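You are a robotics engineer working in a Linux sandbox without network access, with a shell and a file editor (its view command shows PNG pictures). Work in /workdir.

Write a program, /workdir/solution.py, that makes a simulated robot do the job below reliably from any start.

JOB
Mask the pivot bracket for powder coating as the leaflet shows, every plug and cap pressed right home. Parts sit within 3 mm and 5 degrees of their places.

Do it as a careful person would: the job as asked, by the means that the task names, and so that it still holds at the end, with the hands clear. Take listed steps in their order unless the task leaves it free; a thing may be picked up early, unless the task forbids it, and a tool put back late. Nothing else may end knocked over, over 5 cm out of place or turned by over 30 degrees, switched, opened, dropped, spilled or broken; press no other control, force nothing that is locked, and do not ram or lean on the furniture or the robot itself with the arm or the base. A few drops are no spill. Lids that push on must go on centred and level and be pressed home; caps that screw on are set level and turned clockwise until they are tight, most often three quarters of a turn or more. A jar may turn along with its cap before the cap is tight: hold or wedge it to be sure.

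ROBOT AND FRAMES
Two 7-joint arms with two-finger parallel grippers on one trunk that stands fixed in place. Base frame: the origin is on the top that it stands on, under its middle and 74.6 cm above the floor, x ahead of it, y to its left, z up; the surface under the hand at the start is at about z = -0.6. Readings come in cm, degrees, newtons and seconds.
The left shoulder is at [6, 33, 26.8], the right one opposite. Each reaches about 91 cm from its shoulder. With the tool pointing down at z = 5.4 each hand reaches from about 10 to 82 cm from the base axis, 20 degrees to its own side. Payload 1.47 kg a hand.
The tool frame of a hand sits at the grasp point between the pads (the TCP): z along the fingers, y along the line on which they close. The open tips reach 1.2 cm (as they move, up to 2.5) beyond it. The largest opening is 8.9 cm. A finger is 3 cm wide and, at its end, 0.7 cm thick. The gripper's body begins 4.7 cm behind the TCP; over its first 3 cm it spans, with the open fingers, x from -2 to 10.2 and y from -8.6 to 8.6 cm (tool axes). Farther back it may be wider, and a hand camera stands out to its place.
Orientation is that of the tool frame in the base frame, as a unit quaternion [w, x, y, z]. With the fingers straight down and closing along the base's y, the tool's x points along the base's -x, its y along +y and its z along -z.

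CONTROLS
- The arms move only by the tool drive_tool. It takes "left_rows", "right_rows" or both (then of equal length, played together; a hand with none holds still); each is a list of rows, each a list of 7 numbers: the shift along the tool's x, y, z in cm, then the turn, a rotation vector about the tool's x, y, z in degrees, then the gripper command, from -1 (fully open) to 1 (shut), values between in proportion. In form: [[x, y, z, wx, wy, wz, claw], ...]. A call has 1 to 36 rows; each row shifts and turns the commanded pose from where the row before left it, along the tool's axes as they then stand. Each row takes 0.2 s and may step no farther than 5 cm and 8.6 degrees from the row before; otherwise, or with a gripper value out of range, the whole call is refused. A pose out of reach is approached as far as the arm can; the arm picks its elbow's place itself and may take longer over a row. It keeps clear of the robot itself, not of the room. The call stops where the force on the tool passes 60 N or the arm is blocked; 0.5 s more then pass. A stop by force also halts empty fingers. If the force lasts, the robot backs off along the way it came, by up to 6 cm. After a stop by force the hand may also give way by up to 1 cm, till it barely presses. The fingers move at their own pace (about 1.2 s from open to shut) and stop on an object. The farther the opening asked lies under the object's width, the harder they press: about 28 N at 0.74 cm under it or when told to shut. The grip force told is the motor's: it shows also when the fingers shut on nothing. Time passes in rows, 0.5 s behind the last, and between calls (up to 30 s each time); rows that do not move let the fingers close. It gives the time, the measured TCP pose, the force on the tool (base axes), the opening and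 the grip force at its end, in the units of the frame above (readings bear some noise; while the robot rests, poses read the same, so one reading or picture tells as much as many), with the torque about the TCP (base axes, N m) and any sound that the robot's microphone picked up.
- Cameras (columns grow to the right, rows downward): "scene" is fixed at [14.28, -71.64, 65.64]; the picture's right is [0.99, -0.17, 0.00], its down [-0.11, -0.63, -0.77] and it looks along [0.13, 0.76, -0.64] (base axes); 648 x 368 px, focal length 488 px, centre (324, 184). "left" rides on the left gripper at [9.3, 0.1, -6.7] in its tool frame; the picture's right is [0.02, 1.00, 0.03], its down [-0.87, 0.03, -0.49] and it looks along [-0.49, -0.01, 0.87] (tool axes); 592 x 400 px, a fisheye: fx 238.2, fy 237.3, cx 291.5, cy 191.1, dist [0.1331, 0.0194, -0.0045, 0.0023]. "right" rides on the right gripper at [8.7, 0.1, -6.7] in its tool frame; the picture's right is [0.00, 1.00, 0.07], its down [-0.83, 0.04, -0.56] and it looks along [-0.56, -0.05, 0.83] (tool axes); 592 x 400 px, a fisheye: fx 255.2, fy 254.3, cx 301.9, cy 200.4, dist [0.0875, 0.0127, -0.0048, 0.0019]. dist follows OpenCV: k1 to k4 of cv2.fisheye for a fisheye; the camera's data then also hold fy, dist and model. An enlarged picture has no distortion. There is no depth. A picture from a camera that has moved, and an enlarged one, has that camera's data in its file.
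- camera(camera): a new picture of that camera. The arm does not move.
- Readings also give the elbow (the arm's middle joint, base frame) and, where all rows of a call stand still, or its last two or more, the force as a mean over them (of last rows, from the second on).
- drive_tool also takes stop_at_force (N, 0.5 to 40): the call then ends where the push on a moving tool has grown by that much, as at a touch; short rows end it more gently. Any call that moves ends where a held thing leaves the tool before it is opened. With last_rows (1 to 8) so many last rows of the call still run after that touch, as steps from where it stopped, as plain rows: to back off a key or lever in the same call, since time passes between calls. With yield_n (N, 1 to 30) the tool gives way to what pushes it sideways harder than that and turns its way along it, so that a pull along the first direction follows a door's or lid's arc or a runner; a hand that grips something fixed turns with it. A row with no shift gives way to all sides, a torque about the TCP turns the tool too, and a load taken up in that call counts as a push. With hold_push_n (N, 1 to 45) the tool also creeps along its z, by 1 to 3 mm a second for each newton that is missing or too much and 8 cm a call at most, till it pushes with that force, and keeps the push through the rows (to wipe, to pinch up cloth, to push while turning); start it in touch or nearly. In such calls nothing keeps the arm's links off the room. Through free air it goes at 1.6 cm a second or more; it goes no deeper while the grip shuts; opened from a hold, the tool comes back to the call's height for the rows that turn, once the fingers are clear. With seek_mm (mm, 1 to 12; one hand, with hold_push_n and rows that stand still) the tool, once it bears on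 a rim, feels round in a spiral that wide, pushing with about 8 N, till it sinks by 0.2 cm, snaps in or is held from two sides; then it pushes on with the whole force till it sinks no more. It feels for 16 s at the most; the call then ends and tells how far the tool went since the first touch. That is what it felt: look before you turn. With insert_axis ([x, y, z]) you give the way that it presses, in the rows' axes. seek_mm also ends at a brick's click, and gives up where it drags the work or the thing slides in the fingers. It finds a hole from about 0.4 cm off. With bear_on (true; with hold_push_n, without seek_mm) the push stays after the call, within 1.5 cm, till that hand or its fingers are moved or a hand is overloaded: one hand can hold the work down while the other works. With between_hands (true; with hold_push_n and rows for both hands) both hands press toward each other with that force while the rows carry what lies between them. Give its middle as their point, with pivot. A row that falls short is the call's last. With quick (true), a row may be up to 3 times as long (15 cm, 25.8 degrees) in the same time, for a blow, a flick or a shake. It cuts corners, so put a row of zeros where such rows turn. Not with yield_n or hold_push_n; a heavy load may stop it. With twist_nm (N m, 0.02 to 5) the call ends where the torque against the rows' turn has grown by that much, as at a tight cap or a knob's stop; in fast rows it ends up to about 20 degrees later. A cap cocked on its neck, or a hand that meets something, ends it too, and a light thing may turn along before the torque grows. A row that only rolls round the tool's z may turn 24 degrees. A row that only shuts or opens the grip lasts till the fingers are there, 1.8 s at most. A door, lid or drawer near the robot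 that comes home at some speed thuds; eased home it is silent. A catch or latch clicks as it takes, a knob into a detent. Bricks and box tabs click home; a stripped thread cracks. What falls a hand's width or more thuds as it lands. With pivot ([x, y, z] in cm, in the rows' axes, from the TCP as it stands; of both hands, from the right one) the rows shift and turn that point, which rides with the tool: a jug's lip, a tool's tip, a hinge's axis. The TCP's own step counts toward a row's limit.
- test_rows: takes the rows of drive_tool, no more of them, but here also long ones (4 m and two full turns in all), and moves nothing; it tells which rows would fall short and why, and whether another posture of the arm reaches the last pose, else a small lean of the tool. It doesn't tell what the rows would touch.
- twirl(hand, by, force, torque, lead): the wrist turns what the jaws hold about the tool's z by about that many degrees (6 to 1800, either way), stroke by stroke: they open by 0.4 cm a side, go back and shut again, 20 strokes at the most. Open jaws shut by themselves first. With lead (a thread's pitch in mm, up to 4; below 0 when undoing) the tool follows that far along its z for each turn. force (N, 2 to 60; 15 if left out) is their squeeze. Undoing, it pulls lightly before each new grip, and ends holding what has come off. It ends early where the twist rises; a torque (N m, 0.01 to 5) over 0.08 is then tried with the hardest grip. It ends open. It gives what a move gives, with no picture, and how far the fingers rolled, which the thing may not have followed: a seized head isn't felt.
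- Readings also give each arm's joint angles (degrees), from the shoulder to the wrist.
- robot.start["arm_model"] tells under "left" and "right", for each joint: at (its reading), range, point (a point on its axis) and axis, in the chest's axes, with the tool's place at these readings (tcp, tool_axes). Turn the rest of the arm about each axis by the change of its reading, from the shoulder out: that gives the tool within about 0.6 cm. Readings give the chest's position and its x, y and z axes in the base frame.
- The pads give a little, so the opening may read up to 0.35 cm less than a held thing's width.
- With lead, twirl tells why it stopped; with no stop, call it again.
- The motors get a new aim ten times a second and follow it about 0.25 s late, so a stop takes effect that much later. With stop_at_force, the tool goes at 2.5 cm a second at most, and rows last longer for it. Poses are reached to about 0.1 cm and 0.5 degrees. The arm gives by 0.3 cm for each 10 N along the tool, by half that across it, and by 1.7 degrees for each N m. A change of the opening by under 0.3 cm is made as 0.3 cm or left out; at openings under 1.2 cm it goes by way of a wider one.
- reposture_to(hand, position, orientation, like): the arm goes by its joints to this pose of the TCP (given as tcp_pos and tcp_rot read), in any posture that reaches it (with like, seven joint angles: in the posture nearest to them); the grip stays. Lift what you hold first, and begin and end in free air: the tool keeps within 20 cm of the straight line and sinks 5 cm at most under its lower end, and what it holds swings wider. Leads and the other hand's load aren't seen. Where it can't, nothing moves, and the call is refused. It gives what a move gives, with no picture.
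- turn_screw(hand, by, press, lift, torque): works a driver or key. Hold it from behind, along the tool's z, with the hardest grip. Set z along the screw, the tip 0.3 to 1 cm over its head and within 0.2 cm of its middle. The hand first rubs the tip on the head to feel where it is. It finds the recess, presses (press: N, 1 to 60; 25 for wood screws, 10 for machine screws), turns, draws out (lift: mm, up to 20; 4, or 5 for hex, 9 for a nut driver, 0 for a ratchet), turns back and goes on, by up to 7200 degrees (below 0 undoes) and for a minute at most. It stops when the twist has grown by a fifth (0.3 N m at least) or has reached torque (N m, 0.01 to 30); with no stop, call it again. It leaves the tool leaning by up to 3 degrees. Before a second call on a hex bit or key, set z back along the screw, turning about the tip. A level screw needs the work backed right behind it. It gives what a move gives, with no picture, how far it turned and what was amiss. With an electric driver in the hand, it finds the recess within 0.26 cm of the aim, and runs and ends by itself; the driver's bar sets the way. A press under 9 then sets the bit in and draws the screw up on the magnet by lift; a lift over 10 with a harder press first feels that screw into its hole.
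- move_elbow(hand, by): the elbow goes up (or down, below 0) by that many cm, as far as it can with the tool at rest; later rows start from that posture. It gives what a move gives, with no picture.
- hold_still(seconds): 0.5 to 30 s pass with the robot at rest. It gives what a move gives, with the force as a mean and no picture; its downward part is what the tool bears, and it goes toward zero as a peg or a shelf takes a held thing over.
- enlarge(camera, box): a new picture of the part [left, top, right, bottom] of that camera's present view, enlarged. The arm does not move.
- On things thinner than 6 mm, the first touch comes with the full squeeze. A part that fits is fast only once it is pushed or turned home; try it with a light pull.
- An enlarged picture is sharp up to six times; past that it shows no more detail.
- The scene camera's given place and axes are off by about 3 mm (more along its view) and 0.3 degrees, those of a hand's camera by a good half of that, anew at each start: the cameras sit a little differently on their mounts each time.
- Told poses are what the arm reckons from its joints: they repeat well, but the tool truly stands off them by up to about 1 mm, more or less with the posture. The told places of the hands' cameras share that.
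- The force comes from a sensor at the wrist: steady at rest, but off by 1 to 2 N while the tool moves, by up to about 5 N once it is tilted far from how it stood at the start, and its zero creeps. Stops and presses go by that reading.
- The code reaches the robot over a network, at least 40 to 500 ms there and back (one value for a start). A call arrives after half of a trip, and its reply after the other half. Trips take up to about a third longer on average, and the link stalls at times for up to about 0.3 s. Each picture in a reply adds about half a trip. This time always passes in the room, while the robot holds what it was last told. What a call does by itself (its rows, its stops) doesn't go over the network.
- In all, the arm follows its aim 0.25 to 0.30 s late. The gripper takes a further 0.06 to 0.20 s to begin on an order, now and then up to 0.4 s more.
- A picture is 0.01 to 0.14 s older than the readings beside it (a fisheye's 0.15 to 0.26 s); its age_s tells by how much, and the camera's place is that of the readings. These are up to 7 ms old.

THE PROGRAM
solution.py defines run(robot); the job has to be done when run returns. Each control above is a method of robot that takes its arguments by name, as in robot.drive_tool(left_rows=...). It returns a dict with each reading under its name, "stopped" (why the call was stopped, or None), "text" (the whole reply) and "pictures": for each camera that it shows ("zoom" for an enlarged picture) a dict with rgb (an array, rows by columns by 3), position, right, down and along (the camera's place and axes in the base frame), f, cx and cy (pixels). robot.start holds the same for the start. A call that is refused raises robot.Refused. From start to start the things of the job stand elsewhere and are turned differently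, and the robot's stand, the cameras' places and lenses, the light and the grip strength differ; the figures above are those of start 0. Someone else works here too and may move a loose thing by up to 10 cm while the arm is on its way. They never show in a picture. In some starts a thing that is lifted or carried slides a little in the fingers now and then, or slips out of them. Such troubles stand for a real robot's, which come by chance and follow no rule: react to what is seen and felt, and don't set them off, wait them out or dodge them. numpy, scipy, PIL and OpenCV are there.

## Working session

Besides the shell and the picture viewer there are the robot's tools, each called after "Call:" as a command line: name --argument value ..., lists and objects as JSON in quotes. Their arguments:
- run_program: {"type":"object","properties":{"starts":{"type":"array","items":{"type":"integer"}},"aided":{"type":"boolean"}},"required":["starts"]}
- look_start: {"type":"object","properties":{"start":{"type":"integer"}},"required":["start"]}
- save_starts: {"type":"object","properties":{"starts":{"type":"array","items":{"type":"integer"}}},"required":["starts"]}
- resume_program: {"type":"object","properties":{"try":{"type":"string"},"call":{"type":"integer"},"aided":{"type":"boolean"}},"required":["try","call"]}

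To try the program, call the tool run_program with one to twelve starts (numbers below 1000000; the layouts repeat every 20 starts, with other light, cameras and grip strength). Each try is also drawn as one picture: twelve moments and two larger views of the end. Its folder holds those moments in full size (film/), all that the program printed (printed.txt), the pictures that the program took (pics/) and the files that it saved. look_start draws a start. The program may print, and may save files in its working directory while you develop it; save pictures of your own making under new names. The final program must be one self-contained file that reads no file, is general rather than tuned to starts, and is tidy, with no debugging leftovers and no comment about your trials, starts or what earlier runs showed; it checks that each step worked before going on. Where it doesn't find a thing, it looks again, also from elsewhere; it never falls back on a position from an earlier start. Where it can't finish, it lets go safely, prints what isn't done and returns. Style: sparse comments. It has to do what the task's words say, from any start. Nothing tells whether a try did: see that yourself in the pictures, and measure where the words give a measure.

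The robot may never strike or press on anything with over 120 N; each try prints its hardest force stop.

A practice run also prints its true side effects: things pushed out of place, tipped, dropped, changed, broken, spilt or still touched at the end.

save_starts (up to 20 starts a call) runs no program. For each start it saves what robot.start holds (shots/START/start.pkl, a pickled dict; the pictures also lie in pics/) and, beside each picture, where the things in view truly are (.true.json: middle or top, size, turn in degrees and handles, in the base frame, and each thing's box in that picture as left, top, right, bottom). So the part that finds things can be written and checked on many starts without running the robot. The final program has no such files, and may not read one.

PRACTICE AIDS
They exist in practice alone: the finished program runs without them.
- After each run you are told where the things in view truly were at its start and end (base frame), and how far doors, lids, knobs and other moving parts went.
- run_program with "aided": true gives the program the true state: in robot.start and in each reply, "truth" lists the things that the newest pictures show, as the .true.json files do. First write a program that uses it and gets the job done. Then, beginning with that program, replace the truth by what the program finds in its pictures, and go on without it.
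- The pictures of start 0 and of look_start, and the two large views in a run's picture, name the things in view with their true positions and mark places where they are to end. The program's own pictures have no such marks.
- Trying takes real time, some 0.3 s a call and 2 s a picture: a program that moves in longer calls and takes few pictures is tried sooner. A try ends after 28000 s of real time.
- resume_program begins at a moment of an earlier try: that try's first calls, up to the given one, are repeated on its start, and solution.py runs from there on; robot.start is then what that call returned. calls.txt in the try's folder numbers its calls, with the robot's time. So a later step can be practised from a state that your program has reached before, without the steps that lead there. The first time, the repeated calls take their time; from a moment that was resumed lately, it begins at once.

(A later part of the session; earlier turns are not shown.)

```bash
cd /workdir && cat src/f_job.py
```

```text
ENTRY_FORCE = 17
HOME_FORCE = 50


class Job:
    def __init__(self, robot):
        self.robot = robot
        self.arms = [Arm(robot, 'left'), Arm(robot, 'right')]
        self.bench = self.held = None
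        self.frames, self.palettes, self.troubles = {}, {}, []

    @staticmethod
    def rest_pose(arm):
        return arm.viewpoint(np.array([32, 35 * arm.sign, 0]), -100 * arm.sign, 20, 42)

    def rest(self):
        arm = self.arm
        direct = arm.route(*self.rest_pose(arm), 30)
        out = arm.shoulder * [1, 1, 0] + 30 * level(arm.bearing(arm.aim)) + 20 * Z
        if not arm.can(direct):
            arm.move(arm.route(out, arm.yaw, 0, 11))
        arm.move(arm.route(*self.rest_pose(arm), 30))
        arm.unwind()

    def use(self, arm):
        if arm is not self.arm:
            self.rest()
        self.arm = arm
        if self.bench:
            self.bench.bracket = self.frames.get(arm, self.bench.bracket)

    def go(self, tcp, yaw, tilt):
        route = Planner(self.arm, self.bench).route(tcp, yaw, tilt)
        if not self.arm.can(route):
            self.rest()
            route = Planner(self.arm, self.bench).route(tcp, yaw, tilt)
            if not self.arm.can(route):
                raise Miss('a pose is out of reach')
        self.arm.move(route)

    def overview(self, y, yaw):
        """A whole picture and two enlarged ones from high over a strip of the bench."""
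        arm = self.arm
        arm.set_opening(WIDE_OPEN)
        arm.move(arm.route(*arm.viewpoint(np.array([32, y * arm.sign, 0]), -yaw * arm.sign, 20, 42), 30))
        return arm, arm.snapshot(), [arm.zoom(np.array([x, (y + 1) * arm.sign, 0]), 19) for x in (17, 45)]

    def calibrate_hand(self, frame):
        """Finds the bracket in this arm's own reckoning, by sight and by a touch on its wall."""
        arm, views, middle = self.arm, [], frame.world([0, 0, 3])
        arm.set_opening(0)
        for yaw, tilt in ((20, 30), (90, 10), (160, -25), (160, 5)):
            arm.move(arm.route(*arm.viewpoint(middle, frame.yaw - arm.sign * yaw, tilt, 27), 20))
            views.append(arm.zoom(middle, 14))
        frame, _, agree = calibrate(views, frame)
        if agree < 0.5:
            raise Miss('the bracket is not seen clearly')
        top = frame.world([5.2, 0, 6 + TIP])
        arm.move(arm.route(top + 1.2 * Z, frame.yaw - arm.sign * 160, 0, 16))
        if not arm.feel(top - Z):
            raise Miss('the bracket is not where it was seen')
        self.frames[arm], arm.mount, _ = calibrate(views, frame, arm.tcp[2] - 6 - TIP)

    def find_bracket(self):
        shots = []
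        for arm in self.arms:
            self.arm = arm
            self.rest()
        for arm in self.arms:
            self.use(arm)
            shots += [self.overview(35, 100), self.overview(10, 110)]
            frame, score = search_bracket([whole for _, whole, _ in shots])
            if score < 0.6:
                shots.append(self.overview(-4, 140))
                frame, score = search_bracket([whole for _, whole, _ in shots])
            self.calibrate_hand(frame)
        self.bench = Bench(self.frames[self.arm], [np.array([0.0, 0, -1])] + [a.shoulder * [1, 1, 0] - Z for a in self.arms])
        for arm in self.arms:
            self.palettes[arm] = Palette([tile for owner, _, tiles in shots if owner is arm for tile in tiles], self.bench)
        self.take_stock(shots)

    def take_stock(self, shots):
        bench = self.bench
        for arm, whole, tiles in shots:
            for view in [whole] + tiles:
                view.correct(arm.mount)
        wholes, palettes = [s[1] for s in shots], [self.palettes[s[0]] for s in shots]
        bench.find_furniture(wholes)
        bench.find_board(PLUG_BOARD, wholes, palettes, [(8, 60), (-56, 56), (0, 81)])
        bench.find_board(PEG_BOARD, wholes, palettes, [(8, 60), (-56, 56), (0, 171)])
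        seen = [part for arm, _, tiles in shots for tile in tiles for part in find_parts(tile, self.palettes[arm], bench)]
        bench.parts = []
        self.note(seen, 1.3)

    def survey(self, round_):
        """Looks over the whole bench, from other sides each round."""
        shots = []
        for arm in sorted(self.arms, key=lambda a: a is not self.arm):
            self.use(arm)
            shots += [self.overview(y, yaw) for y, yaw in (((40, 100), (10, 110)), ((42, -40), (20, 60), (-4, 140)))[round_ % 2]]
        self.take_stock(shots)

    def note(self, parts, apart):
        """Adds parts to the loose ones, unless they are known already."""
        bench = self.bench
        for part in sorted(parts, key=lambda p: -p.score):
            known = bench.parts + [seat.part(bench.bracket) for seat in bench.seats if seat.filled]
            if all(np.linalg.norm((part.centre - other.centre)[:2]) > apart for other in known):
                bench.parts.append(part)

    def look_closely(self, spot):
        """Places the parts and boards round a spot from two viewpoints."""
        arm, bench, palette = self.arm, self.bench, self.palettes[self.arm]
        arm.set_opening(3)
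        hand, views = Hand(0, 3), []
        for _ in range(2):
            planner, poses = Planner(arm, bench), []
            for aside in range(-150, 151, 30):
                for tilt in (25, 10, -5, -20, 50):
                    yaw = arm.bearing(spot) + aside
                    sight = tool_axes(yaw, tilt - 25)[:, 2]
                    if not views or between(sight, spot - views[0].eye) > 22:
                        cost = abs(yaw - arm.yaw) / 90 + abs(aside * arm.sign + 60) / 200 + abs(tilt - 15) / 25 - 0.5 * (tilt == 25)
                        poses.append((cost, arm.viewpoint(spot, yaw, tilt, 25)))
            pose = next((p for _, p in sorted(poses, key=lambda p: p[0])
                         if hand.risk(bench, p[0][None], tool_axes(*p[1:]))[0] == 0 and planner.reaches(*p)), None)
            if pose is None:
                raise Miss('there is no viewpoint')
            self.go(*pose)
            views.append(arm.zoom(spot, 12))
        for half, frame in list(bench.boards.items()):
            (x, y, _), yaw = frame.origin, frame.yaw
            if (np.abs(frame.local(spot)[:2]) - half).max() < 3:
                if not bench.find_board(half, views, [palette] * 2, [(x - 1.5, x + 1.5), (y - 1.5, y + 1.5), (yaw - 9, yaw + 9)]):
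                    bench.find_board(half, views + [arm.snapshot()], [palette] * 3, [(x - 12, x + 12), (y - 12, y + 12), (0, 171)])
        found = []
        for view, other in (views, views[::-1]):
            for part in find_parts(view, palette, bench):
                if any(np.linalg.norm(view.project(part.centre) - view.project(p.centre)) < 0.6 * view.pixels_per_cm(p.centre) for p in found):
                    continue
                if other.shows(part.centre):
                    part = settle_pose(part.options, [view, other], [palette.strength(v, part.kind) for v in (view, other)])
                else:
                    part.score = 0.41
                if part.score > 0.4:
                    found.append(part)
        bench.parts = [p for p in bench.parts if not all(v.shows(p.centre + 2 * np.r_[np.eye(3), -np.eye(3)]).all() for v in views)
                       and np.linalg.norm(p.centre - spot) > 3
                       and all(np.linalg.norm((p.centre - q.centre)[:2]) > 1.2 for q in found)]
        self.note(found, 1.0)

    def pick(self, part, hand, pose):
        arm, (tcp, yaw, tilt) = self.arm, pose
        arm.set_opening(hand.opening)
        self.go(tcp + 5 * Z, yaw, tilt)
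        view = arm.zoom(part.centre, 3.5)
        seen = refine(part, [view], [self.palettes[arm].strength(view, part.kind)], at_rest(part, 0.005, 0.1), WIDE_SEARCH)
        if seen.score < 0.45 or np.linalg.norm(seen.centre - part.centre) > 0.5 or between(seen.axis, part.axis) > 12:
            raise Miss('the part has moved')
        swing = 0 if part.upright else wrap(heading(seen.axis) - heading(part.axis))
        tcp = seen.centre + turn(Z * swing) @ (tcp - part.centre)
        arm.move([(tcp + 3.8 * Z, arm.yaw + swing, tilt)])
        if arm.feel(tcp + 2 * Z) or (arm.feel(tcp) and arm.tcp[2] > tcp[2] + 0.25):
            raise Miss('the fingers met something')
        held = seen.in_tool(arm.tcp, arm.axes)
        by_ends = abs(held.axis[1]) > 0.7
        arm.grip(hand.width - (0.9 if part.kind.is_plug and not by_ends else 0.45))
        if arm.squeeze < 5 or not -0.5 < arm.opening - hand.width < 0.3:
            arm.grip(hand.opening)
            raise Miss('the grip missed')
        self.held = held.posed(held.centre * [1, 0, 1], held.axis * ([1, 1, 1] if by_ends else [1, 0, 1]))
        self.bench.parts.remove(part)
        arm.shift(2.5 * Z, 0.5)

    def inspect(self, seat):
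        """Sees the held part and the bracket in one picture; gives the bracket's frame and the line of sight."""
        arm, frame = self.arm, self.bench.bracket
        guess = self.held.carried(arm.tcp, arm.axes)
        view = arm.zoom(guess.nose, 6)
        sight = unit(guess.centre - view.eye)

        def priors(centre, axis):
            slide = centre - guess.centre
            return np.r_[slide / 0.3, slide @ sight / 0.02, (axis - guess.axis) @ arm.axes / np.radians([1, 0.3, 1])]

        part = refine(guess, [view], [self.palettes[arm].strength(view, seat.kind)], priors, WIDE_SEARCH)
        if arm.squeeze < 5 or part.score < 0.3:
            raise Miss('the part has slipped')
        self.held = part.in_tool(arm.tcp, arm.axes)
        shift, _ = fit_bracket([view], lambda x: Frame(frame.origin + x, frame.yaw),
                               lambda x: np.r_[x / [0.04, 0.04, 0.015]], np.zeros(3), (0.35, 0.2, 0.1, 0.07))
        return Frame(frame.origin + shift, frame.yaw), sight

    def insert(self):
        """Starts the held part on a free seat and lets go of it; gives the seat and its frame."""
        arm, bench, kind = self.arm, self.bench, self.held.kind
        seat, nudges = None, [0, 0.2, -0.2, 0.4, -0.4]
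        for _ in range(9):
            if seat is None or between(arm.axes @ self.held.axis, way) > 4:
                planner = Planner(arm, bench)
                placed = planner.placing(self.held, planner.seat_goals(kind))
                if not placed:
                    break
                _, seat, (tcp, yaw, tilt) = placed
                way = seat.part(bench.bracket).axis
                self.go(tcp - (HOVER + seat.entry) * way, yaw, tilt)
            frame, sight = self.inspect(seat)
            if between(arm.axes @ self.held.axis, way) > 4:
                continue
            hover, bias = (arm.aim, arm.yaw, arm.tilt), arm.force
            blind = unit(np.cross(arm.axes[:, 1], way))
            goal = seat.part(frame, seat.entry).nose - arm.axes @ self.held.nose + nudges.pop(0) * blind
            snapped = arm.push(goal, way, ENTRY_FORCE, bias)
            if (goal - arm.tcp) @ way < (0.3 if kind.is_plug else 0.5):
                home = goal + (seat.stroke - seat.entry) * way
                hand = Hand(2 * kind.radius, 2 * kind.radius + 0.7)
                if kind.is_plug and not snapped and np.isfinite(hand.risk(bench, home[None], arm.axes, seat)[0]):
                    snapped = arm.push(arm.tcp + way * ((home - arm.tcp) @ way + 0.25), way, HOME_FORCE - 4, bias)
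                arm.relax()
                arm.grip(hand.opening)
                self.held, seat.filled = None, True
                arm.shift(-0.3 * way, 0.5)
                return seat, frame, snapped
            arm.relax()
            arm.move([hover], 0.5)
            if not nudges:
                seat.misses += 1
                break
        raise Miss('the part does not go on')

    def seated(self, seat, frame):
        """The part that is seen on a seat from where the hand is, if any."""
        view = self.arm.zoom(seat.part(frame).centre, 4)
        image, fits = self.palettes[self.arm].strength(view, seat.kind), []
        for depth in np.arange(seat.stroke, 0, -0.5):
            guess = seat.part(frame, depth)
            guess = Part(seat.kind, guess.centre, guess.axis, sunk=seat.kind.is_plug)
            mouth = seat.part(frame, 0).nose

            def priors(centre, axis):
                return np.r_[np.cross(centre - mouth, axis) / 0.03, (axis - guess.axis) / np.radians(3), centre - guess.centre]

            fits.append(refine(guess, [view], [image], priors))
        part = max(fits, key=lambda p: p.score)
        return part if part.score > 0.4 and between(part.axis, guess.axis) < 25 else None

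    def press(self, seat, frame, snapped):
        """Presses a started part home with the shut fingers and feels how far it stands out."""
        arm, bench = self.arm, self.bench
        home = seat.part(frame)
        way, hand = home.axis, Hand(0, 0)
        if home.upright:
            goal = home.at(0) + TIP * Z
            yaws = sorted(arm.bearing(goal) + np.arange(-150, 151, 15), key=lambda yaw: abs(wrap(yaw - frame.yaw + arm.sign * 130)))
            yaw = min(yaws, key=lambda yaw: hand.risk(bench, goal[None], tool_axes(yaw, 0), seat)[0])
        else:
            goal, yaw = home.at(0) + 1.2 * Z - PAD * way, frame.yaw + 180
        start = goal - (seat.stroke + 0.3) * way
        self.go(start + (2 if home.upright else 4) * Z, yaw, 0)
        part = self.seated(seat, frame)
        if part is None and not snapped:
            seat.filled = False
            raise Miss('the part is not on its seat')
        arm.grip(0)
        arm.move([(start, arm.yaw, 0)], 1)
        bias = arm.force
        if not arm.feel(goal + 0.4 * way):
            seat.filled = False
            raise Miss('the part is not on its seat')
        if not snapped or (goal - arm.tcp) @ way > 0.25:
            snapped = arm.push(goal + 0.5 * way, way, HOME_FORCE, bias)
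        arm.push(goal + 0.5 * way, way, 12, bias)
        arm.relax()
        proud = (goal - arm.tcp) @ way
        arm.move([(start, arm.yaw, 0)], 1)
        seat.pressed = abs(proud) < (0.3 if snapped else 0.15)
        if not seat.pressed:
            seat.misses += 1
            raise Miss('the part stands %.1f mm proud' % (10 * proud))

    def lay_down(self):
        arm = self.arm
        planner = Planner(arm, self.bench)
        placed = planner.placing(self.held, planner.free_goals(self.held.carried(arm.tcp, arm.axes)))
        if not placed:
            raise Miss('there is no room to lay the part down')
        tcp, yaw, tilt = placed[2]
        self.go(tcp + 1.5 * Z, yaw, tilt)
        arm.feel(tcp - 0.1 * Z)
        arm.grip(arm.opening + 1.2)
        self.bench.parts.append(self.held.carried(arm.tcp, arm.axes))
        self.held = None
        arm.shift(4 * Z, 1)

    def trouble_at(self, spot, arm=None):
        return sum(np.linalg.norm(spot - where) < 2.5 and arm in (None, who) for where, who in self.troubles)

    def fit_one(self, rough):
        """Takes the part seen at about this place to its seat, or else to a better place."""
        bench, kind, spot = self.bench, rough.kind, rough.centre
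        self.use(min(self.arms, key=lambda a: np.linalg.norm(spot - a.shoulder) - 8 * (a is self.arm) + 25 * self.trouble_at(spot, a)))
        self.troubles.append((spot, self.arm))
        self.look_closely(spot)
        near = [p for p in bench.parts if p.kind is kind and np.linalg.norm(p.centre - spot) < 6]
        if not near:
            raise Miss('the part is no longer there')
        part = min(near, key=lambda p: np.linalg.norm(p.centre - spot))
        planner = Planner(self.arm, bench)
        direct = planner.plan(part, planner.seat_goals(kind), 12)
        detour = None
        if not direct or direct[0] > 6:
            detour = planner.plan(part, planner.free_goals(part), direct[0] - 3 if direct else 14)
        if not (direct or detour):
            raise Miss('the part cannot be taken from here')
        self.pick(part, *(detour or direct)[1:])
        if detour:
            self.lay_down()
        else:
            self.press(*self.insert())

    def recover(self):
        """Takes the load off the hand, lifts it and lays down what it still holds."""
        arm = self.arm
        arm.relax()
        arm.follow([(arm.aim + 4 * Z, arm.yaw, arm.tilt)], 1)
        if self.held and (arm.squeeze < 5 or arm.opening < 0.5):
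            self.bench.parts.append(self.held.posed(np.append(arm.tcp[:2], self.bench.table + 1), X))
            self.held = None
        if self.held:
            self.lay_down()

    def fit_all(self, kind):
        bench, surveys = self.bench, 0
        seats = [seat for seat in bench.seats if seat.kind is kind]
        for _ in range(6 + 4 * len(seats)):
            started = [seat for seat in seats if seat.filled and not seat.pressed and seat.misses < 3]
            loose = [part for part in bench.parts if part.kind is kind and self.trouble_at(part.centre) < 5]
            try:
                if started:
                    self.press(started[0], bench.bracket, False)
                elif all(seat.filled for seat in seats) or (not loose and surveys > 3):
                    return
                elif loose:
                    self.fit_one(min(loose, key=lambda p: self.trouble_at(p.centre) - 0.5 * p.upright - p.centre[0] / 200))
                else:
                    surveys += 1
                    self.survey(surveys - 1)
            except Miss:
                self.recover()


def run(robot):
    job = Job(robot)
    job.find_bracket()
    for kind in KINDS:
        job.fit_all(kind)
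    job.rest()
    for seat in job.bench.seats:
        if not seat.pressed:
            print('Not done: a %s has no %s pressed home.' % (seat.name, seat.kind.name))
```

```bash
cd /workdir && cat src/c_parts.py src/d_bench.py
```

```text
class Kind:
    """A kind of plug or cap: its profile as (distance from the middle toward the nose, radius)."""

    def __init__(self, name, profile, held, rests):
        self.name, self.is_plug = name, name.endswith('plug')
        self.half = profile[-1][0] / 2
        self.profile = np.array(profile, float) - [self.half, 0]
        self.radius, self.widest = profile[1][1], self.profile[:, 1].max()
        self.held = held
        self.rests = rests

    def reach(self, axis, direction):
        """How far it stands out from its middle in a direction."""
        along = axis @ direction
        return (self.profile @ [along, np.sqrt(max(0, 1 - along ** 2))]).max()


def plug(name, head, flange, shank, rests):
    return Kind(name, [(0, head - 0.17), (0.18, head), (1.92, head), (1.92, flange), (2.19, flange),
                       (2.19, shank), (2.92, shank), (3.4, shank - 0.17)], 1.92, rests)


def cap(name, radius, length):
    return Kind(name, [(0, radius - 0.16), (0.21, radius), (length - 0.24, radius),
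                       (length - 0.24, radius + 0.08), (length, radius + 0.08)], length - 0.24, [0])


BLUE = plug('medium plug', 0.8, 1.15, 0.8, [11, -20])
GREEN = plug('large plug', 1.0, 1.5, 1.2, [15, -20])
RED = plug('small plug', 0.65, 0.85, 0.5, [6])
YELLOW = cap('thin cap', 0.67, 2.77)
ORANGE = cap('wide cap', 0.97, 3.36)
KINDS = [BLUE, GREEN, RED, YELLOW, ORANGE]
SHANK = 1.2
WIDE_SEARCH = (0.5, 0.4, 0.25, 0.15, 0.1, 0.06)


def across(axis):
    u = unit(np.cross(axis, Z if abs(axis[2]) < 0.9 else X))
    return u, np.cross(axis, u)


class Part:
    """A plug or cap with its middle and the direction from its back to its nose.

    A sunk plug has its shank in a hole.
    """

    def __init__(self, kind, centre, axis, sunk=False, score=0.0):
        self.kind, self.centre, self.axis = kind, np.array(centre, float), unit(axis)
        self.sunk, self.score = sunk, score
        self.profile = kind.profile[:5] if sunk else kind.profile

    def posed(self, centre, axis, score=0.0):
        return Part(self.kind, centre, axis, self.sunk, score)

    def carried(self, tcp, axes):
        """Where it is, if its own pose is that in a tool's frame."""
        return self.posed(tcp + axes @ self.centre, axes @ self.axis)

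    def in_tool(self, tcp, axes):
        return Part(self.kind, (self.centre - tcp) @ axes, self.axis @ axes, score=self.score)

    @property
    def nose(self):
        return self.at(2 * self.kind.half)

    @property
    def upright(self):
        return abs(self.axis[2]) > 0.97

    def at(self, distance):
        """The point on its axis at a distance from its back."""
        return self.centre + (distance - self.kind.half) * self.axis

    def rings(self, count):
        u, v = across(self.axis)
        return [circle(self.centre + s * self.axis, r, count, u, v) for s, r in self.profile]

    def paint(self, view, canvas, corner, zoom):
        rings = (view.project([ring[0] for ring in self.rings(36)]) - corner) * zoom
        for a, b in zip(rings, rings[1:]):
            cv2.fillConvexPoly(canvas, cv2.convexHull(np.rint(np.r_[a, b] * 16).astype(np.int32)), 1, cv2.LINE_8, 4)
        return canvas

    def stencil(self, view, per_cm):
        """Its silhouette on a small square of its own, with that square's corner and zoom."""
        zoom, half = per_cm / view.pixels_per_cm(self.centre), int(2.9 * per_cm)
        corner = view.project(self.centre) - half / zoom
        return self.paint(view, np.zeros((2 * half + 1,) * 2, np.uint8), corner, zoom), corner, zoom

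    def contour(self, view):
        """Its points on the silhouette, their pixels and the outward normals there."""
        curves = self.rings(32)
        side = unit(np.cross(self.axis, view.eye - self.centre))
        front = np.cross(side, self.axis)
        for (s0, r0), (s1, r1) in zip(self.profile, self.profile[1:]):
            lean = r0 / max((view.eye - self.centre) @ front, 1e-6)
            if r0 == r1 and lean < 1:
                for k in (1, -1):
                    foot = self.centre + r0 * (lean * front + k * np.sqrt(1 - lean ** 2) * side)
                    curves.append(line(foot + s0 * self.axis, foot + s1 * self.axis, int((s1 - s0) / 0.2) + 1))
        points, along = joined(curves)
        pixels, normals = image_normals(view, points, along)
        mask, corner, zoom = self.stencil(view, 110)
        ahead, behind = (sample(mask, (pixels - corner) * zoom + k * normals).astype(int) for k in (1.6, -1.6))
        keep = (ahead != behind) & view.shows(points, -0.03)
        return points[keep], pixels[keep], (normals * (behind - ahead)[:, None])[keep]


class Palette:
    """Tells the parts' colours from the mat, the metal and the wood as one camera sees them."""

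    def __init__(self, views, bench):
        pixels = np.vstack([cv2.blur(v.rgb, (5, 5))[::4, ::4].reshape(-1, 3) for v in views]) + 8.0
        tint = hues(pixels[pixels.mean(1) > 35])
        cast = np.median(tint[np.abs(tint).max(1) < 0.3], 0)
        self.gain = np.exp([-cast[0], 0, cast[1]]).astype(np.float32)
        self.bench, self.last_wood = bench, np.array([0.12, 0.35])

    def balanced(self, view, blur=1.0):
        return (cv2.GaussianBlur(view.rgb.astype(np.float32), (0, 0), blur) + 8) * self.gain

    def wood(self, view):
        """The boards' hues, which shift with each picture's exposure."""
        tops = self.bench.board_tops()
        tops = tops[view.shows(tops)]
        tint = hues(sample(self.balanced(view), view.project(tops)))
        tint = tint[(tint.sum(1) > 0.15) & (tint[:, 0] < 0.4) & (tint[:, 1] < 0.65)]
        if len(tint) > 15:
            self.last_wood = np.median(tint, 0)
        return self.last_wood

    @staticmethod
    def mask(tint, wood, kind):
        red, yellow = np.moveaxis(tint, -1, 0)
        if kind is BLUE:
            return (red < -0.2) & (yellow < -0.22)
        if kind is GREEN:
            return (red < -0.35) & (yellow > 0.15)
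        if kind is YELLOW:
            return (yellow - wood[1] - 0.9 * np.maximum(red - wood[0], 0) > 0.23) & (red < 0.55) & (red > -0.15)
        return ndimage.binary_fill_holes(red > (0.5 if kind is RED else min(wood[0] + 0.26, 0.41)))

    def strength(self, view, kind):
        """An image that is high on this kind and about zero or less on everything round it."""
        r, g, b = np.moveaxis(self.balanced(view, 0.8), -1, 0)
        if kind in (BLUE, GREEN):
            return np.maximum((b if kind is BLUE else g) - r, -5)
        ratios = np.exp(self.wood(view))
        return np.maximum(g - b * ratios[1] if kind is YELLOW else r - g * ratios[0], -5)


def refine(part, views, images, priors, reaches=(0.3, 0.2, 0.12, 0.08, 0.06)):
    """Fits a part's silhouette; priors(centre, axis) holds it to what is known.

    The part's score tells how much of its outline is met.
    """
    for reach in reaches:
        found, (u, v) = [], across(part.axis)
        for view, image in zip(views, images):
            points, pixels, normals = part.contour(view)
            if len(points) < 8:
                return part.posed(part.centre, part.axis)
            per_cm = view.pixels_per_cm(part.centre)
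            slopes, offsets = profiles(image, pixels, normals, max(2, reach * per_cm))
            offset, strength = strongest(-slopes, offsets)
            weight = np.clip(strength / max(0.5 * np.percentile(strength, 75), 3) - 0.3, 0, 1)
            found.append((view, points - part.centre, pixels + offset[:, None] * normals, normals, weight, min(1, 40 / per_cm)))

        def moved(x):
            return part.centre + x[:3], turn(30 * (x[3] * u + x[4] * v))

        def misses(x):
            centre, rot = moved(x)
            return [((view.project(centre + p @ rot.T) - q) * n).sum(1) * scale for view, p, q, n, _, scale in found]

        x = robust_step(lambda x: np.concatenate([m * f[4] for m, f in zip(misses(x), found)]),
                        lambda x: priors(moved(x)[0], moved(x)[1] @ part.axis), np.zeros(5), reach * 40, 0.6)
        x /= max(1, np.abs(x).max() / 0.6)
        score = min(np.mean((f[4] > 0) / (1 + (m / 1.2) ** 2)) for m, f in zip(misses(x), found))
        part = part.posed(moved(x)[0], moved(x)[1] @ part.axis, score)
    return part


def at_rest(guess, sink, lean):
    """Priors that hold a part to the height and slope of a guess."""
    def priors(centre, axis):
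        slope = (axis - guess.axis)[:2] if abs(guess.axis[2]) > 0.9 else (axis - guess.axis)[2:]
        return np.r_[(centre - guess.centre) / [2, 2, sink], slope / np.radians(lean)]
    return priors


def settle_pose(options, views, images):
    """Of the poses that fit a first view, the one that a second view bears out best."""
    fits = []
    for option in options:
        again = refine(option, views[1:], images[1:], at_rest(option, 0.01, 0.2), WIDE_SEARCH)
        apart = np.linalg.norm(again.centre - option.centre) + between(again.axis, option.axis) / 50
        score = (option.score + again.score) / 2 - 0.5 * max(apart - 0.2, 0) - 0.04 * (option.axis[2] > 0.9)
        fits.append(option.posed((option.centre + again.centre) / 2, option.axis + again.axis, score))
    if max(fit.score for fit in fits) < 0.65:
        fits += [refine(option, views, images, at_rest(option, 1, 10), WIDE_SEARCH[:3] + WIDE_SEARCH) for option in options]
    return max(fits, key=lambda fit: fit.score)


def resting_poses(kind, view, pixel, floors):
    """The ways in which a part seen at a pixel may rest on these heights."""
    axes = [-Z, Z] + [level(yaw) * np.cos(np.radians(rise)) + Z * np.sin(np.radians(rise))
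                      for rise in kind.rests for yaw in range(0, 360, 15)]
    for floor, has_holes in floors:
        for axis in axes:
            yield Part(kind, view.at_height(pixel, floor + kind.reach(axis, -Z)), axis)
        if has_holes and kind.is_plug:
            yield Part(kind, view.at_height(pixel, floor + kind.half - SHANK), -Z, sunk=True)


def best_overlaps(guesses, view, mask, pixel):
    """Shifts each guess to where it best covers the mask near a pixel; the best come first."""
    per_cm = view.pixels_per_cm(guesses[0].centre)
    zoom, size, play = 14 / per_cm, 85, 28
    corner = pixel - (size // 2) / zoom
    warp = np.c_[np.eye(2) * zoom, play - corner * zoom]
    patch = cv2.warpAffine(cv2.blur(mask.astype(np.float32), (int(1 / zoom) | 1,) * 2), warp, (size + 2 * play,) * 2)
    shifted = []
    for guess in guesses:
        inside = guess.paint(view, np.zeros((size, size), np.uint8), corner, zoom)
        ring = cv2.dilate(inside, np.ones((5, 5), np.uint8)) - inside
        weights = (inside / max(inside.sum(), 1) - 0.6 * ring / max(ring.sum(), 1)).astype(np.float32)
        _, score, _, at = cv2.minMaxLoc(cv2.matchTemplate(patch, weights, cv2.TM_CCORR))
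        centre = view.at_height(pixel + (np.array(at) - play) / zoom, guess.centre[2])
        shifted.append(guess.posed(centre, guess.axis, score))
    return sorted(shifted, key=lambda p: -p.score)


def distinct(parts, count):
    kept = []
    for part in parts:
        if len(kept) < count and part.score > parts[0].score - 0.15 and not any(
                between(part.axis, k.axis) < 25 and abs(part.centre[2] - k.centre[2]) < 0.3 for k in kept):
            kept.append(part)
    return kept


def find_parts(view, palette, bench, kinds=KINDS):
    """The parts that a view shows. Each has its likely poses in .options, the best first."""
    tint, wood, parts = hues(palette.balanced(view)), palette.wood(view), []
    for kind in kinds:
        per_cm = view.pixels_per_cm(view.at_height(np.array(view.rgb.shape[:2]) / 2, bench.table))
        brush = cv2.getStructuringElement(cv2.MORPH_ELLIPSE, (int(0.45 * per_cm) | 1,) * 2)
        mask, image = palette.mask(tint, wood, kind).astype(np.uint8), palette.strength(view, kind)
        for _ in range(14):
            count, labels, stats, middles = cv2.connectedComponentsWithStats(cv2.morphologyEx(mask, cv2.MORPH_OPEN, brush))
            if count < 2:
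                break
            k = stats[1:, cv2.CC_STAT_AREA].argmax() + 1
            blob, pixel = labels == k, middles[k]
            spot = view.at_height(pixel, bench.table + 2)
            area = stats[k, cv2.CC_STAT_AREA] / view.pixels_per_cm(spot) ** 2
            redness = np.median(tint[blob][:, 0])
            wrong_red = (kind is RED and redness < 0.65) or (kind is ORANGE and redness > 0.98)
            done = blob.astype(np.uint8)
            if 1.5 * kind.radius ** 2 < area < 30 and not wrong_red and bench.may_hold(view, pixel):
                guesses = list(resting_poses(kind, view, pixel, bench.floors(view, pixel)))
                near = mask * cv2.dilate(done, brush, iterations=2)
                options = [refine(g, [view], [image], at_rest(g, 0.01, 0.2), (0.25, 0.15, 0.08))
                           for g in distinct(best_overlaps(guesses, view, near, pixel), 6)]
                options.sort(key=lambda p: 0.05 * (p.axis[2] > 0.9) - p.score)
                part = options[0]
                cover = part.paint(view, np.zeros_like(mask), 0, 1)
                if part.score > 0.45 and near[cover > 0].mean() > 0.6:
                    part.options, part.redness, done = options, redness, cover
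                    parts.append(part)
            mask[cv2.dilate(done, brush) > 0] = 0
    parts.sort(key=lambda p: -p.score - 0.6 * (p.redness - 0.82) * (p.kind is RED))
    kept = []
    for part in parts:
        if all(np.linalg.norm(view.project(part.centre) - view.project(k.centre)) > 0.9 * view.pixels_per_cm(k.centre) for k in kept):
            kept.append(part)
    return kept


BOARD_TOP = 1.8
PLUG_BOARD, PEG_BOARD, TUB = (8.2, 8.2), (8.2, 6.0), (5.4, 5.4)
PEGS = [(x, y, BOARD_TOP) for x in (-5.2, 0, 5.2) for y in (-3, 3)]
PEG_RADII = [0.58, 0.58, 0.3, 0.3, 0.3, 0.3]
TUB_TOP = 9.7
LEAFLET_SLOPE = 1.85
BRACKET_BOXES = [((-7.4, -13.6, -3), (7.8, 13.6, -1.2)), ((-6.8, -13, -3), (7.2, 13, 0)), ((3.2, -13, 0), (7.2, 13, 6)),
                 ((-1.2, 11.8, -3), (1.2, 16.3, 1.4)), ((-1.2, -16.3, -3), (1.2, -11.8, 1.4))]


def box_distance(points, low, high):
    gap = np.maximum(np.array(low) - points, points - np.array(high))
    return np.linalg.norm(np.maximum(gap, 0), axis=-1) + np.minimum(gap.max(-1), 0)


def block(frame, low, high):
    return lambda points: box_distance(frame.local(points), low, high)


def rod(foot, axis, length, radius):
    def distance(points):
        along = (points - foot) @ axis
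        out = np.sqrt(np.maximum(((points - foot) ** 2).sum(-1) - along ** 2, 0))
        return box_distance(np.stack([along, out], -1), (0, -radius), (length, radius))
    return distance


def clearance(points, solids):
    """The least distance, up to 2 cm, of each set of points from any of the solids."""
    middle = points.reshape(-1, 3).mean(0)
    span = np.linalg.norm(points - middle, axis=-1).max() + 2
    return np.min([np.full(points.shape[:-2], 2.0)] + [s(points).min(-1) for s in solids if s(middle) < span], 0)


class Seat:
    """A place on the bracket for a plug or cap, with the way along which it goes on."""

    def __init__(self, name, kind, base, way, stroke, rank=0):
        self.name, self.kind, self.stroke, self.rank = name, kind, stroke, rank
        self.local = Part(kind, base + way * (SHANK * kind.is_plug - kind.half), way)
        self.entry = 0.65 if kind.is_plug else 1.1
        self.filled = self.pressed = False
        self.misses = 0

    def part(self, frame, depth=None):
        """Its part with the nose a depth past the first touch; right home if none is given."""
        home = self.local.carried(frame.origin, frame.axes)
        return home.posed(home.centre + home.axis * (0 if depth is None else depth - self.stroke), home.axis)


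class Bench:
    """What stands on the bench."""

    def __init__(self, bracket, columns):
        self.bracket, self.columns = bracket, columns
        self.boards = {}
        self.leaflet = Frame(bracket.world([10, 0, -PLATE_OVER_TABLE]), bracket.yaw)
        self.tub = None
        self.parts = []
        self.seats = ([Seat('side port', BLUE, base, X, SHANK) for base in BRACKET_PORTS]
                      + [Seat('middle bore', GREEN, BRACKET_BORE, -Z, SHANK)]
                      + [Seat('hole', RED, base, -Z, SHANK, base[2] > 0) for base in BRACKET_HOLES]
                      + [Seat('stud', YELLOW, base, -Z, 2.2, base[0] < 0) for base in BRACKET_STUDS]
                      + [Seat('pin', ORANGE, base, -Z, 2.8) for base in BRACKET_PINS])

    @property
    def table(self):
        return self.bracket.origin[2] - PLATE_OVER_TABLE

    def find_furniture(self, views):
        images, flat = [np.log(grey(v)) for v in views], (self.table, self.table)
        rim = outline([(8, 21, 8 * LEAFLET_SLOPE), (0, 21, 0.1), (0, -21, 0.1), (8, -21, 8 * LEAFLET_SLOPE)], 2)
        x, y, _ = self.leaflet.origin
        frame, score = match_outline(views, images, rim, [(x - 6, x + 18), (y - 27, y + 27), flat, (-48, 48)], [1.5, 1.5, 1, 4], 0.4)
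        if score > 0.6:
            self.leaflet = frame
        frame, score = match_outline(views, images, rectangle(TUB, TUB_TOP, 1.5),
                                     [(20, 75), (36, 66), flat, (-45, 45)], [1.5, 1.5, 1, 10], 0.4, TUB_TOP)
        self.tub = frame if score > 0.68 else None

    def find_board(self, half, views, palettes, ranges):
        """Looks for a board within ranges of x, y and yaw; tells whether it is there."""
        images = [np.clip(hues(p.balanced(v)).sum(-1), 0, 0.35) + 0.15 * np.log(grey(v)) for v, p in zip(views, palettes)]
        frame, score = match_outline(views, images, rectangle(half, BOARD_TOP, 1.2),
                                     [*ranges[:2], (self.table, self.table), ranges[2]], [1.5, 1.5, 1, 9], 0.35, BOARD_TOP)
        rim = frame.world(joined(rectangle(half, BOARD_TOP, 1.2))[0])
        seen = np.any([v.shows(rim) for v in views], 0).mean()
        if seen < 0.55 or score < 0.7 * seen:
            return False
        if half == PEG_BOARD:
            frame = min((frame, Frame(frame.origin, frame.yaw + 180)), key=lambda f: self.light_on_wide_pegs(f, views))
        self.boards[half] = frame
        return True

    def board_tops(self):
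        return np.array([frame.world((x, y, BOARD_TOP)) for (a, b), frame in self.boards.items()
                         for x in np.arange(0.7 - a, a - 0.5) for y in np.arange(0.7 - b, b - 0.5)]).reshape(-1, 3)

    @staticmethod
    def light_on_wide_pegs(frame, views):
        tops = frame.world(joined([circle(np.add(peg, Z), 0.42, 12) for peg in PEGS[:2]])[0])
        return np.mean(np.concatenate([sample(np.log(grey(v)), v.project(tops[v.shows(tops)])) for v in views] + [[5.0]]))

    def floors(self, view, pixel):
        """The heights on which a part seen at a pixel may rest, and whether they have holes."""
        tops = [(frame, (0, 0), half, BOARD_TOP, half == PLUG_BOARD) for half, frame in self.boards.items()]
        tops += [(self.bracket, (-1.8, 0), (5, 13), 0, True), (self.bracket, (5.2, 0), (2, 13), 6, True),
                 (self.bracket, (0, 0), (1, 1), 1.8, True)]
        floors, bare = [], True
        for frame, middle, half, z, holes in tops:
            outside = (np.abs(frame.local(view.at_height(pixel, frame.origin[2] + z + 1))[:2] - middle) - half).max()
            if outside < 1.2:
                floors.append((frame.origin[2] + z, holes))
            bare &= outside > -1.2
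        return floors + [(self.table, False)] * bool(bare)

    def may_hold(self, view, pixel):
        """Whether a pixel shows the part of the bench that the hands work on, not the leaflet."""
        spot = view.at_height(pixel, self.table + 1)
        sight = spot + np.linspace(0, 1, 60)[:, None] * (view.eye - spot)
        return -8 < spot[0] < 72 and abs(spot[1]) < 64 and self.leaflet_distance(sight).min() > 0

    def leaflet_distance(self, points):
        local = self.leaflet.local(points)
        above = local @ unit([-LEAFLET_SLOPE, 0, 1])
        return np.maximum(box_distance(local, (0, -21, -5), (19.3, 21, 26.5)), above)

    def grounds(self):
        """The solids with level tops, whose heights are known well."""
        return ([lambda points: points[..., 2] - self.table]
                + [block(frame, (-x, -y, -5), (x, y, BOARD_TOP)) for (x, y), frame in self.boards.items()]
                + [block(self.bracket, *box) for box in BRACKET_BOXES])

    def obstacles(self, skip=None):
        """All other solids, without one part or seat."""
        frame = self.bracket
        solids = [self.leaflet_distance, rod(frame.origin, Z, 1.8, 1.95)] + [rod(foot, Z, 40, 6.2) for foot in self.columns]
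        solids += [rod(frame.world(port), frame.axes[:, 0], 1.6, 1.45) for port in BRACKET_PORTS]
        solids += [rod(seat.part(frame).nose, Z, seat.stroke, seat.kind.radius - 0.27)
                   for seat in self.seats if not seat.kind.is_plug and seat is not skip]
        if self.tub:
            solids.append(block(self.tub, (-6, -6, -5), (6, 6, TUB_TOP)))
        if PEG_BOARD in self.boards:
            solids += [rod(peg, Z, 1.0, radius) for peg, radius in zip(self.boards[PEG_BOARD].world(PEGS), PEG_RADII)
                       if not (isinstance(skip, Part) and np.linalg.norm((skip.centre - peg)[:2]) < 0.5)]
        for part in [p for p in self.parts if p is not skip] + [s.part(frame) for s in self.seats if s.filled and s is not skip]:
            solids += [rod(part.at(0), part.axis, 2 * part.kind.half, part.kind.radius),
                       rod(part.at(part.kind.held), part.axis, 0.3, part.kind.widest)]
        return solids
```

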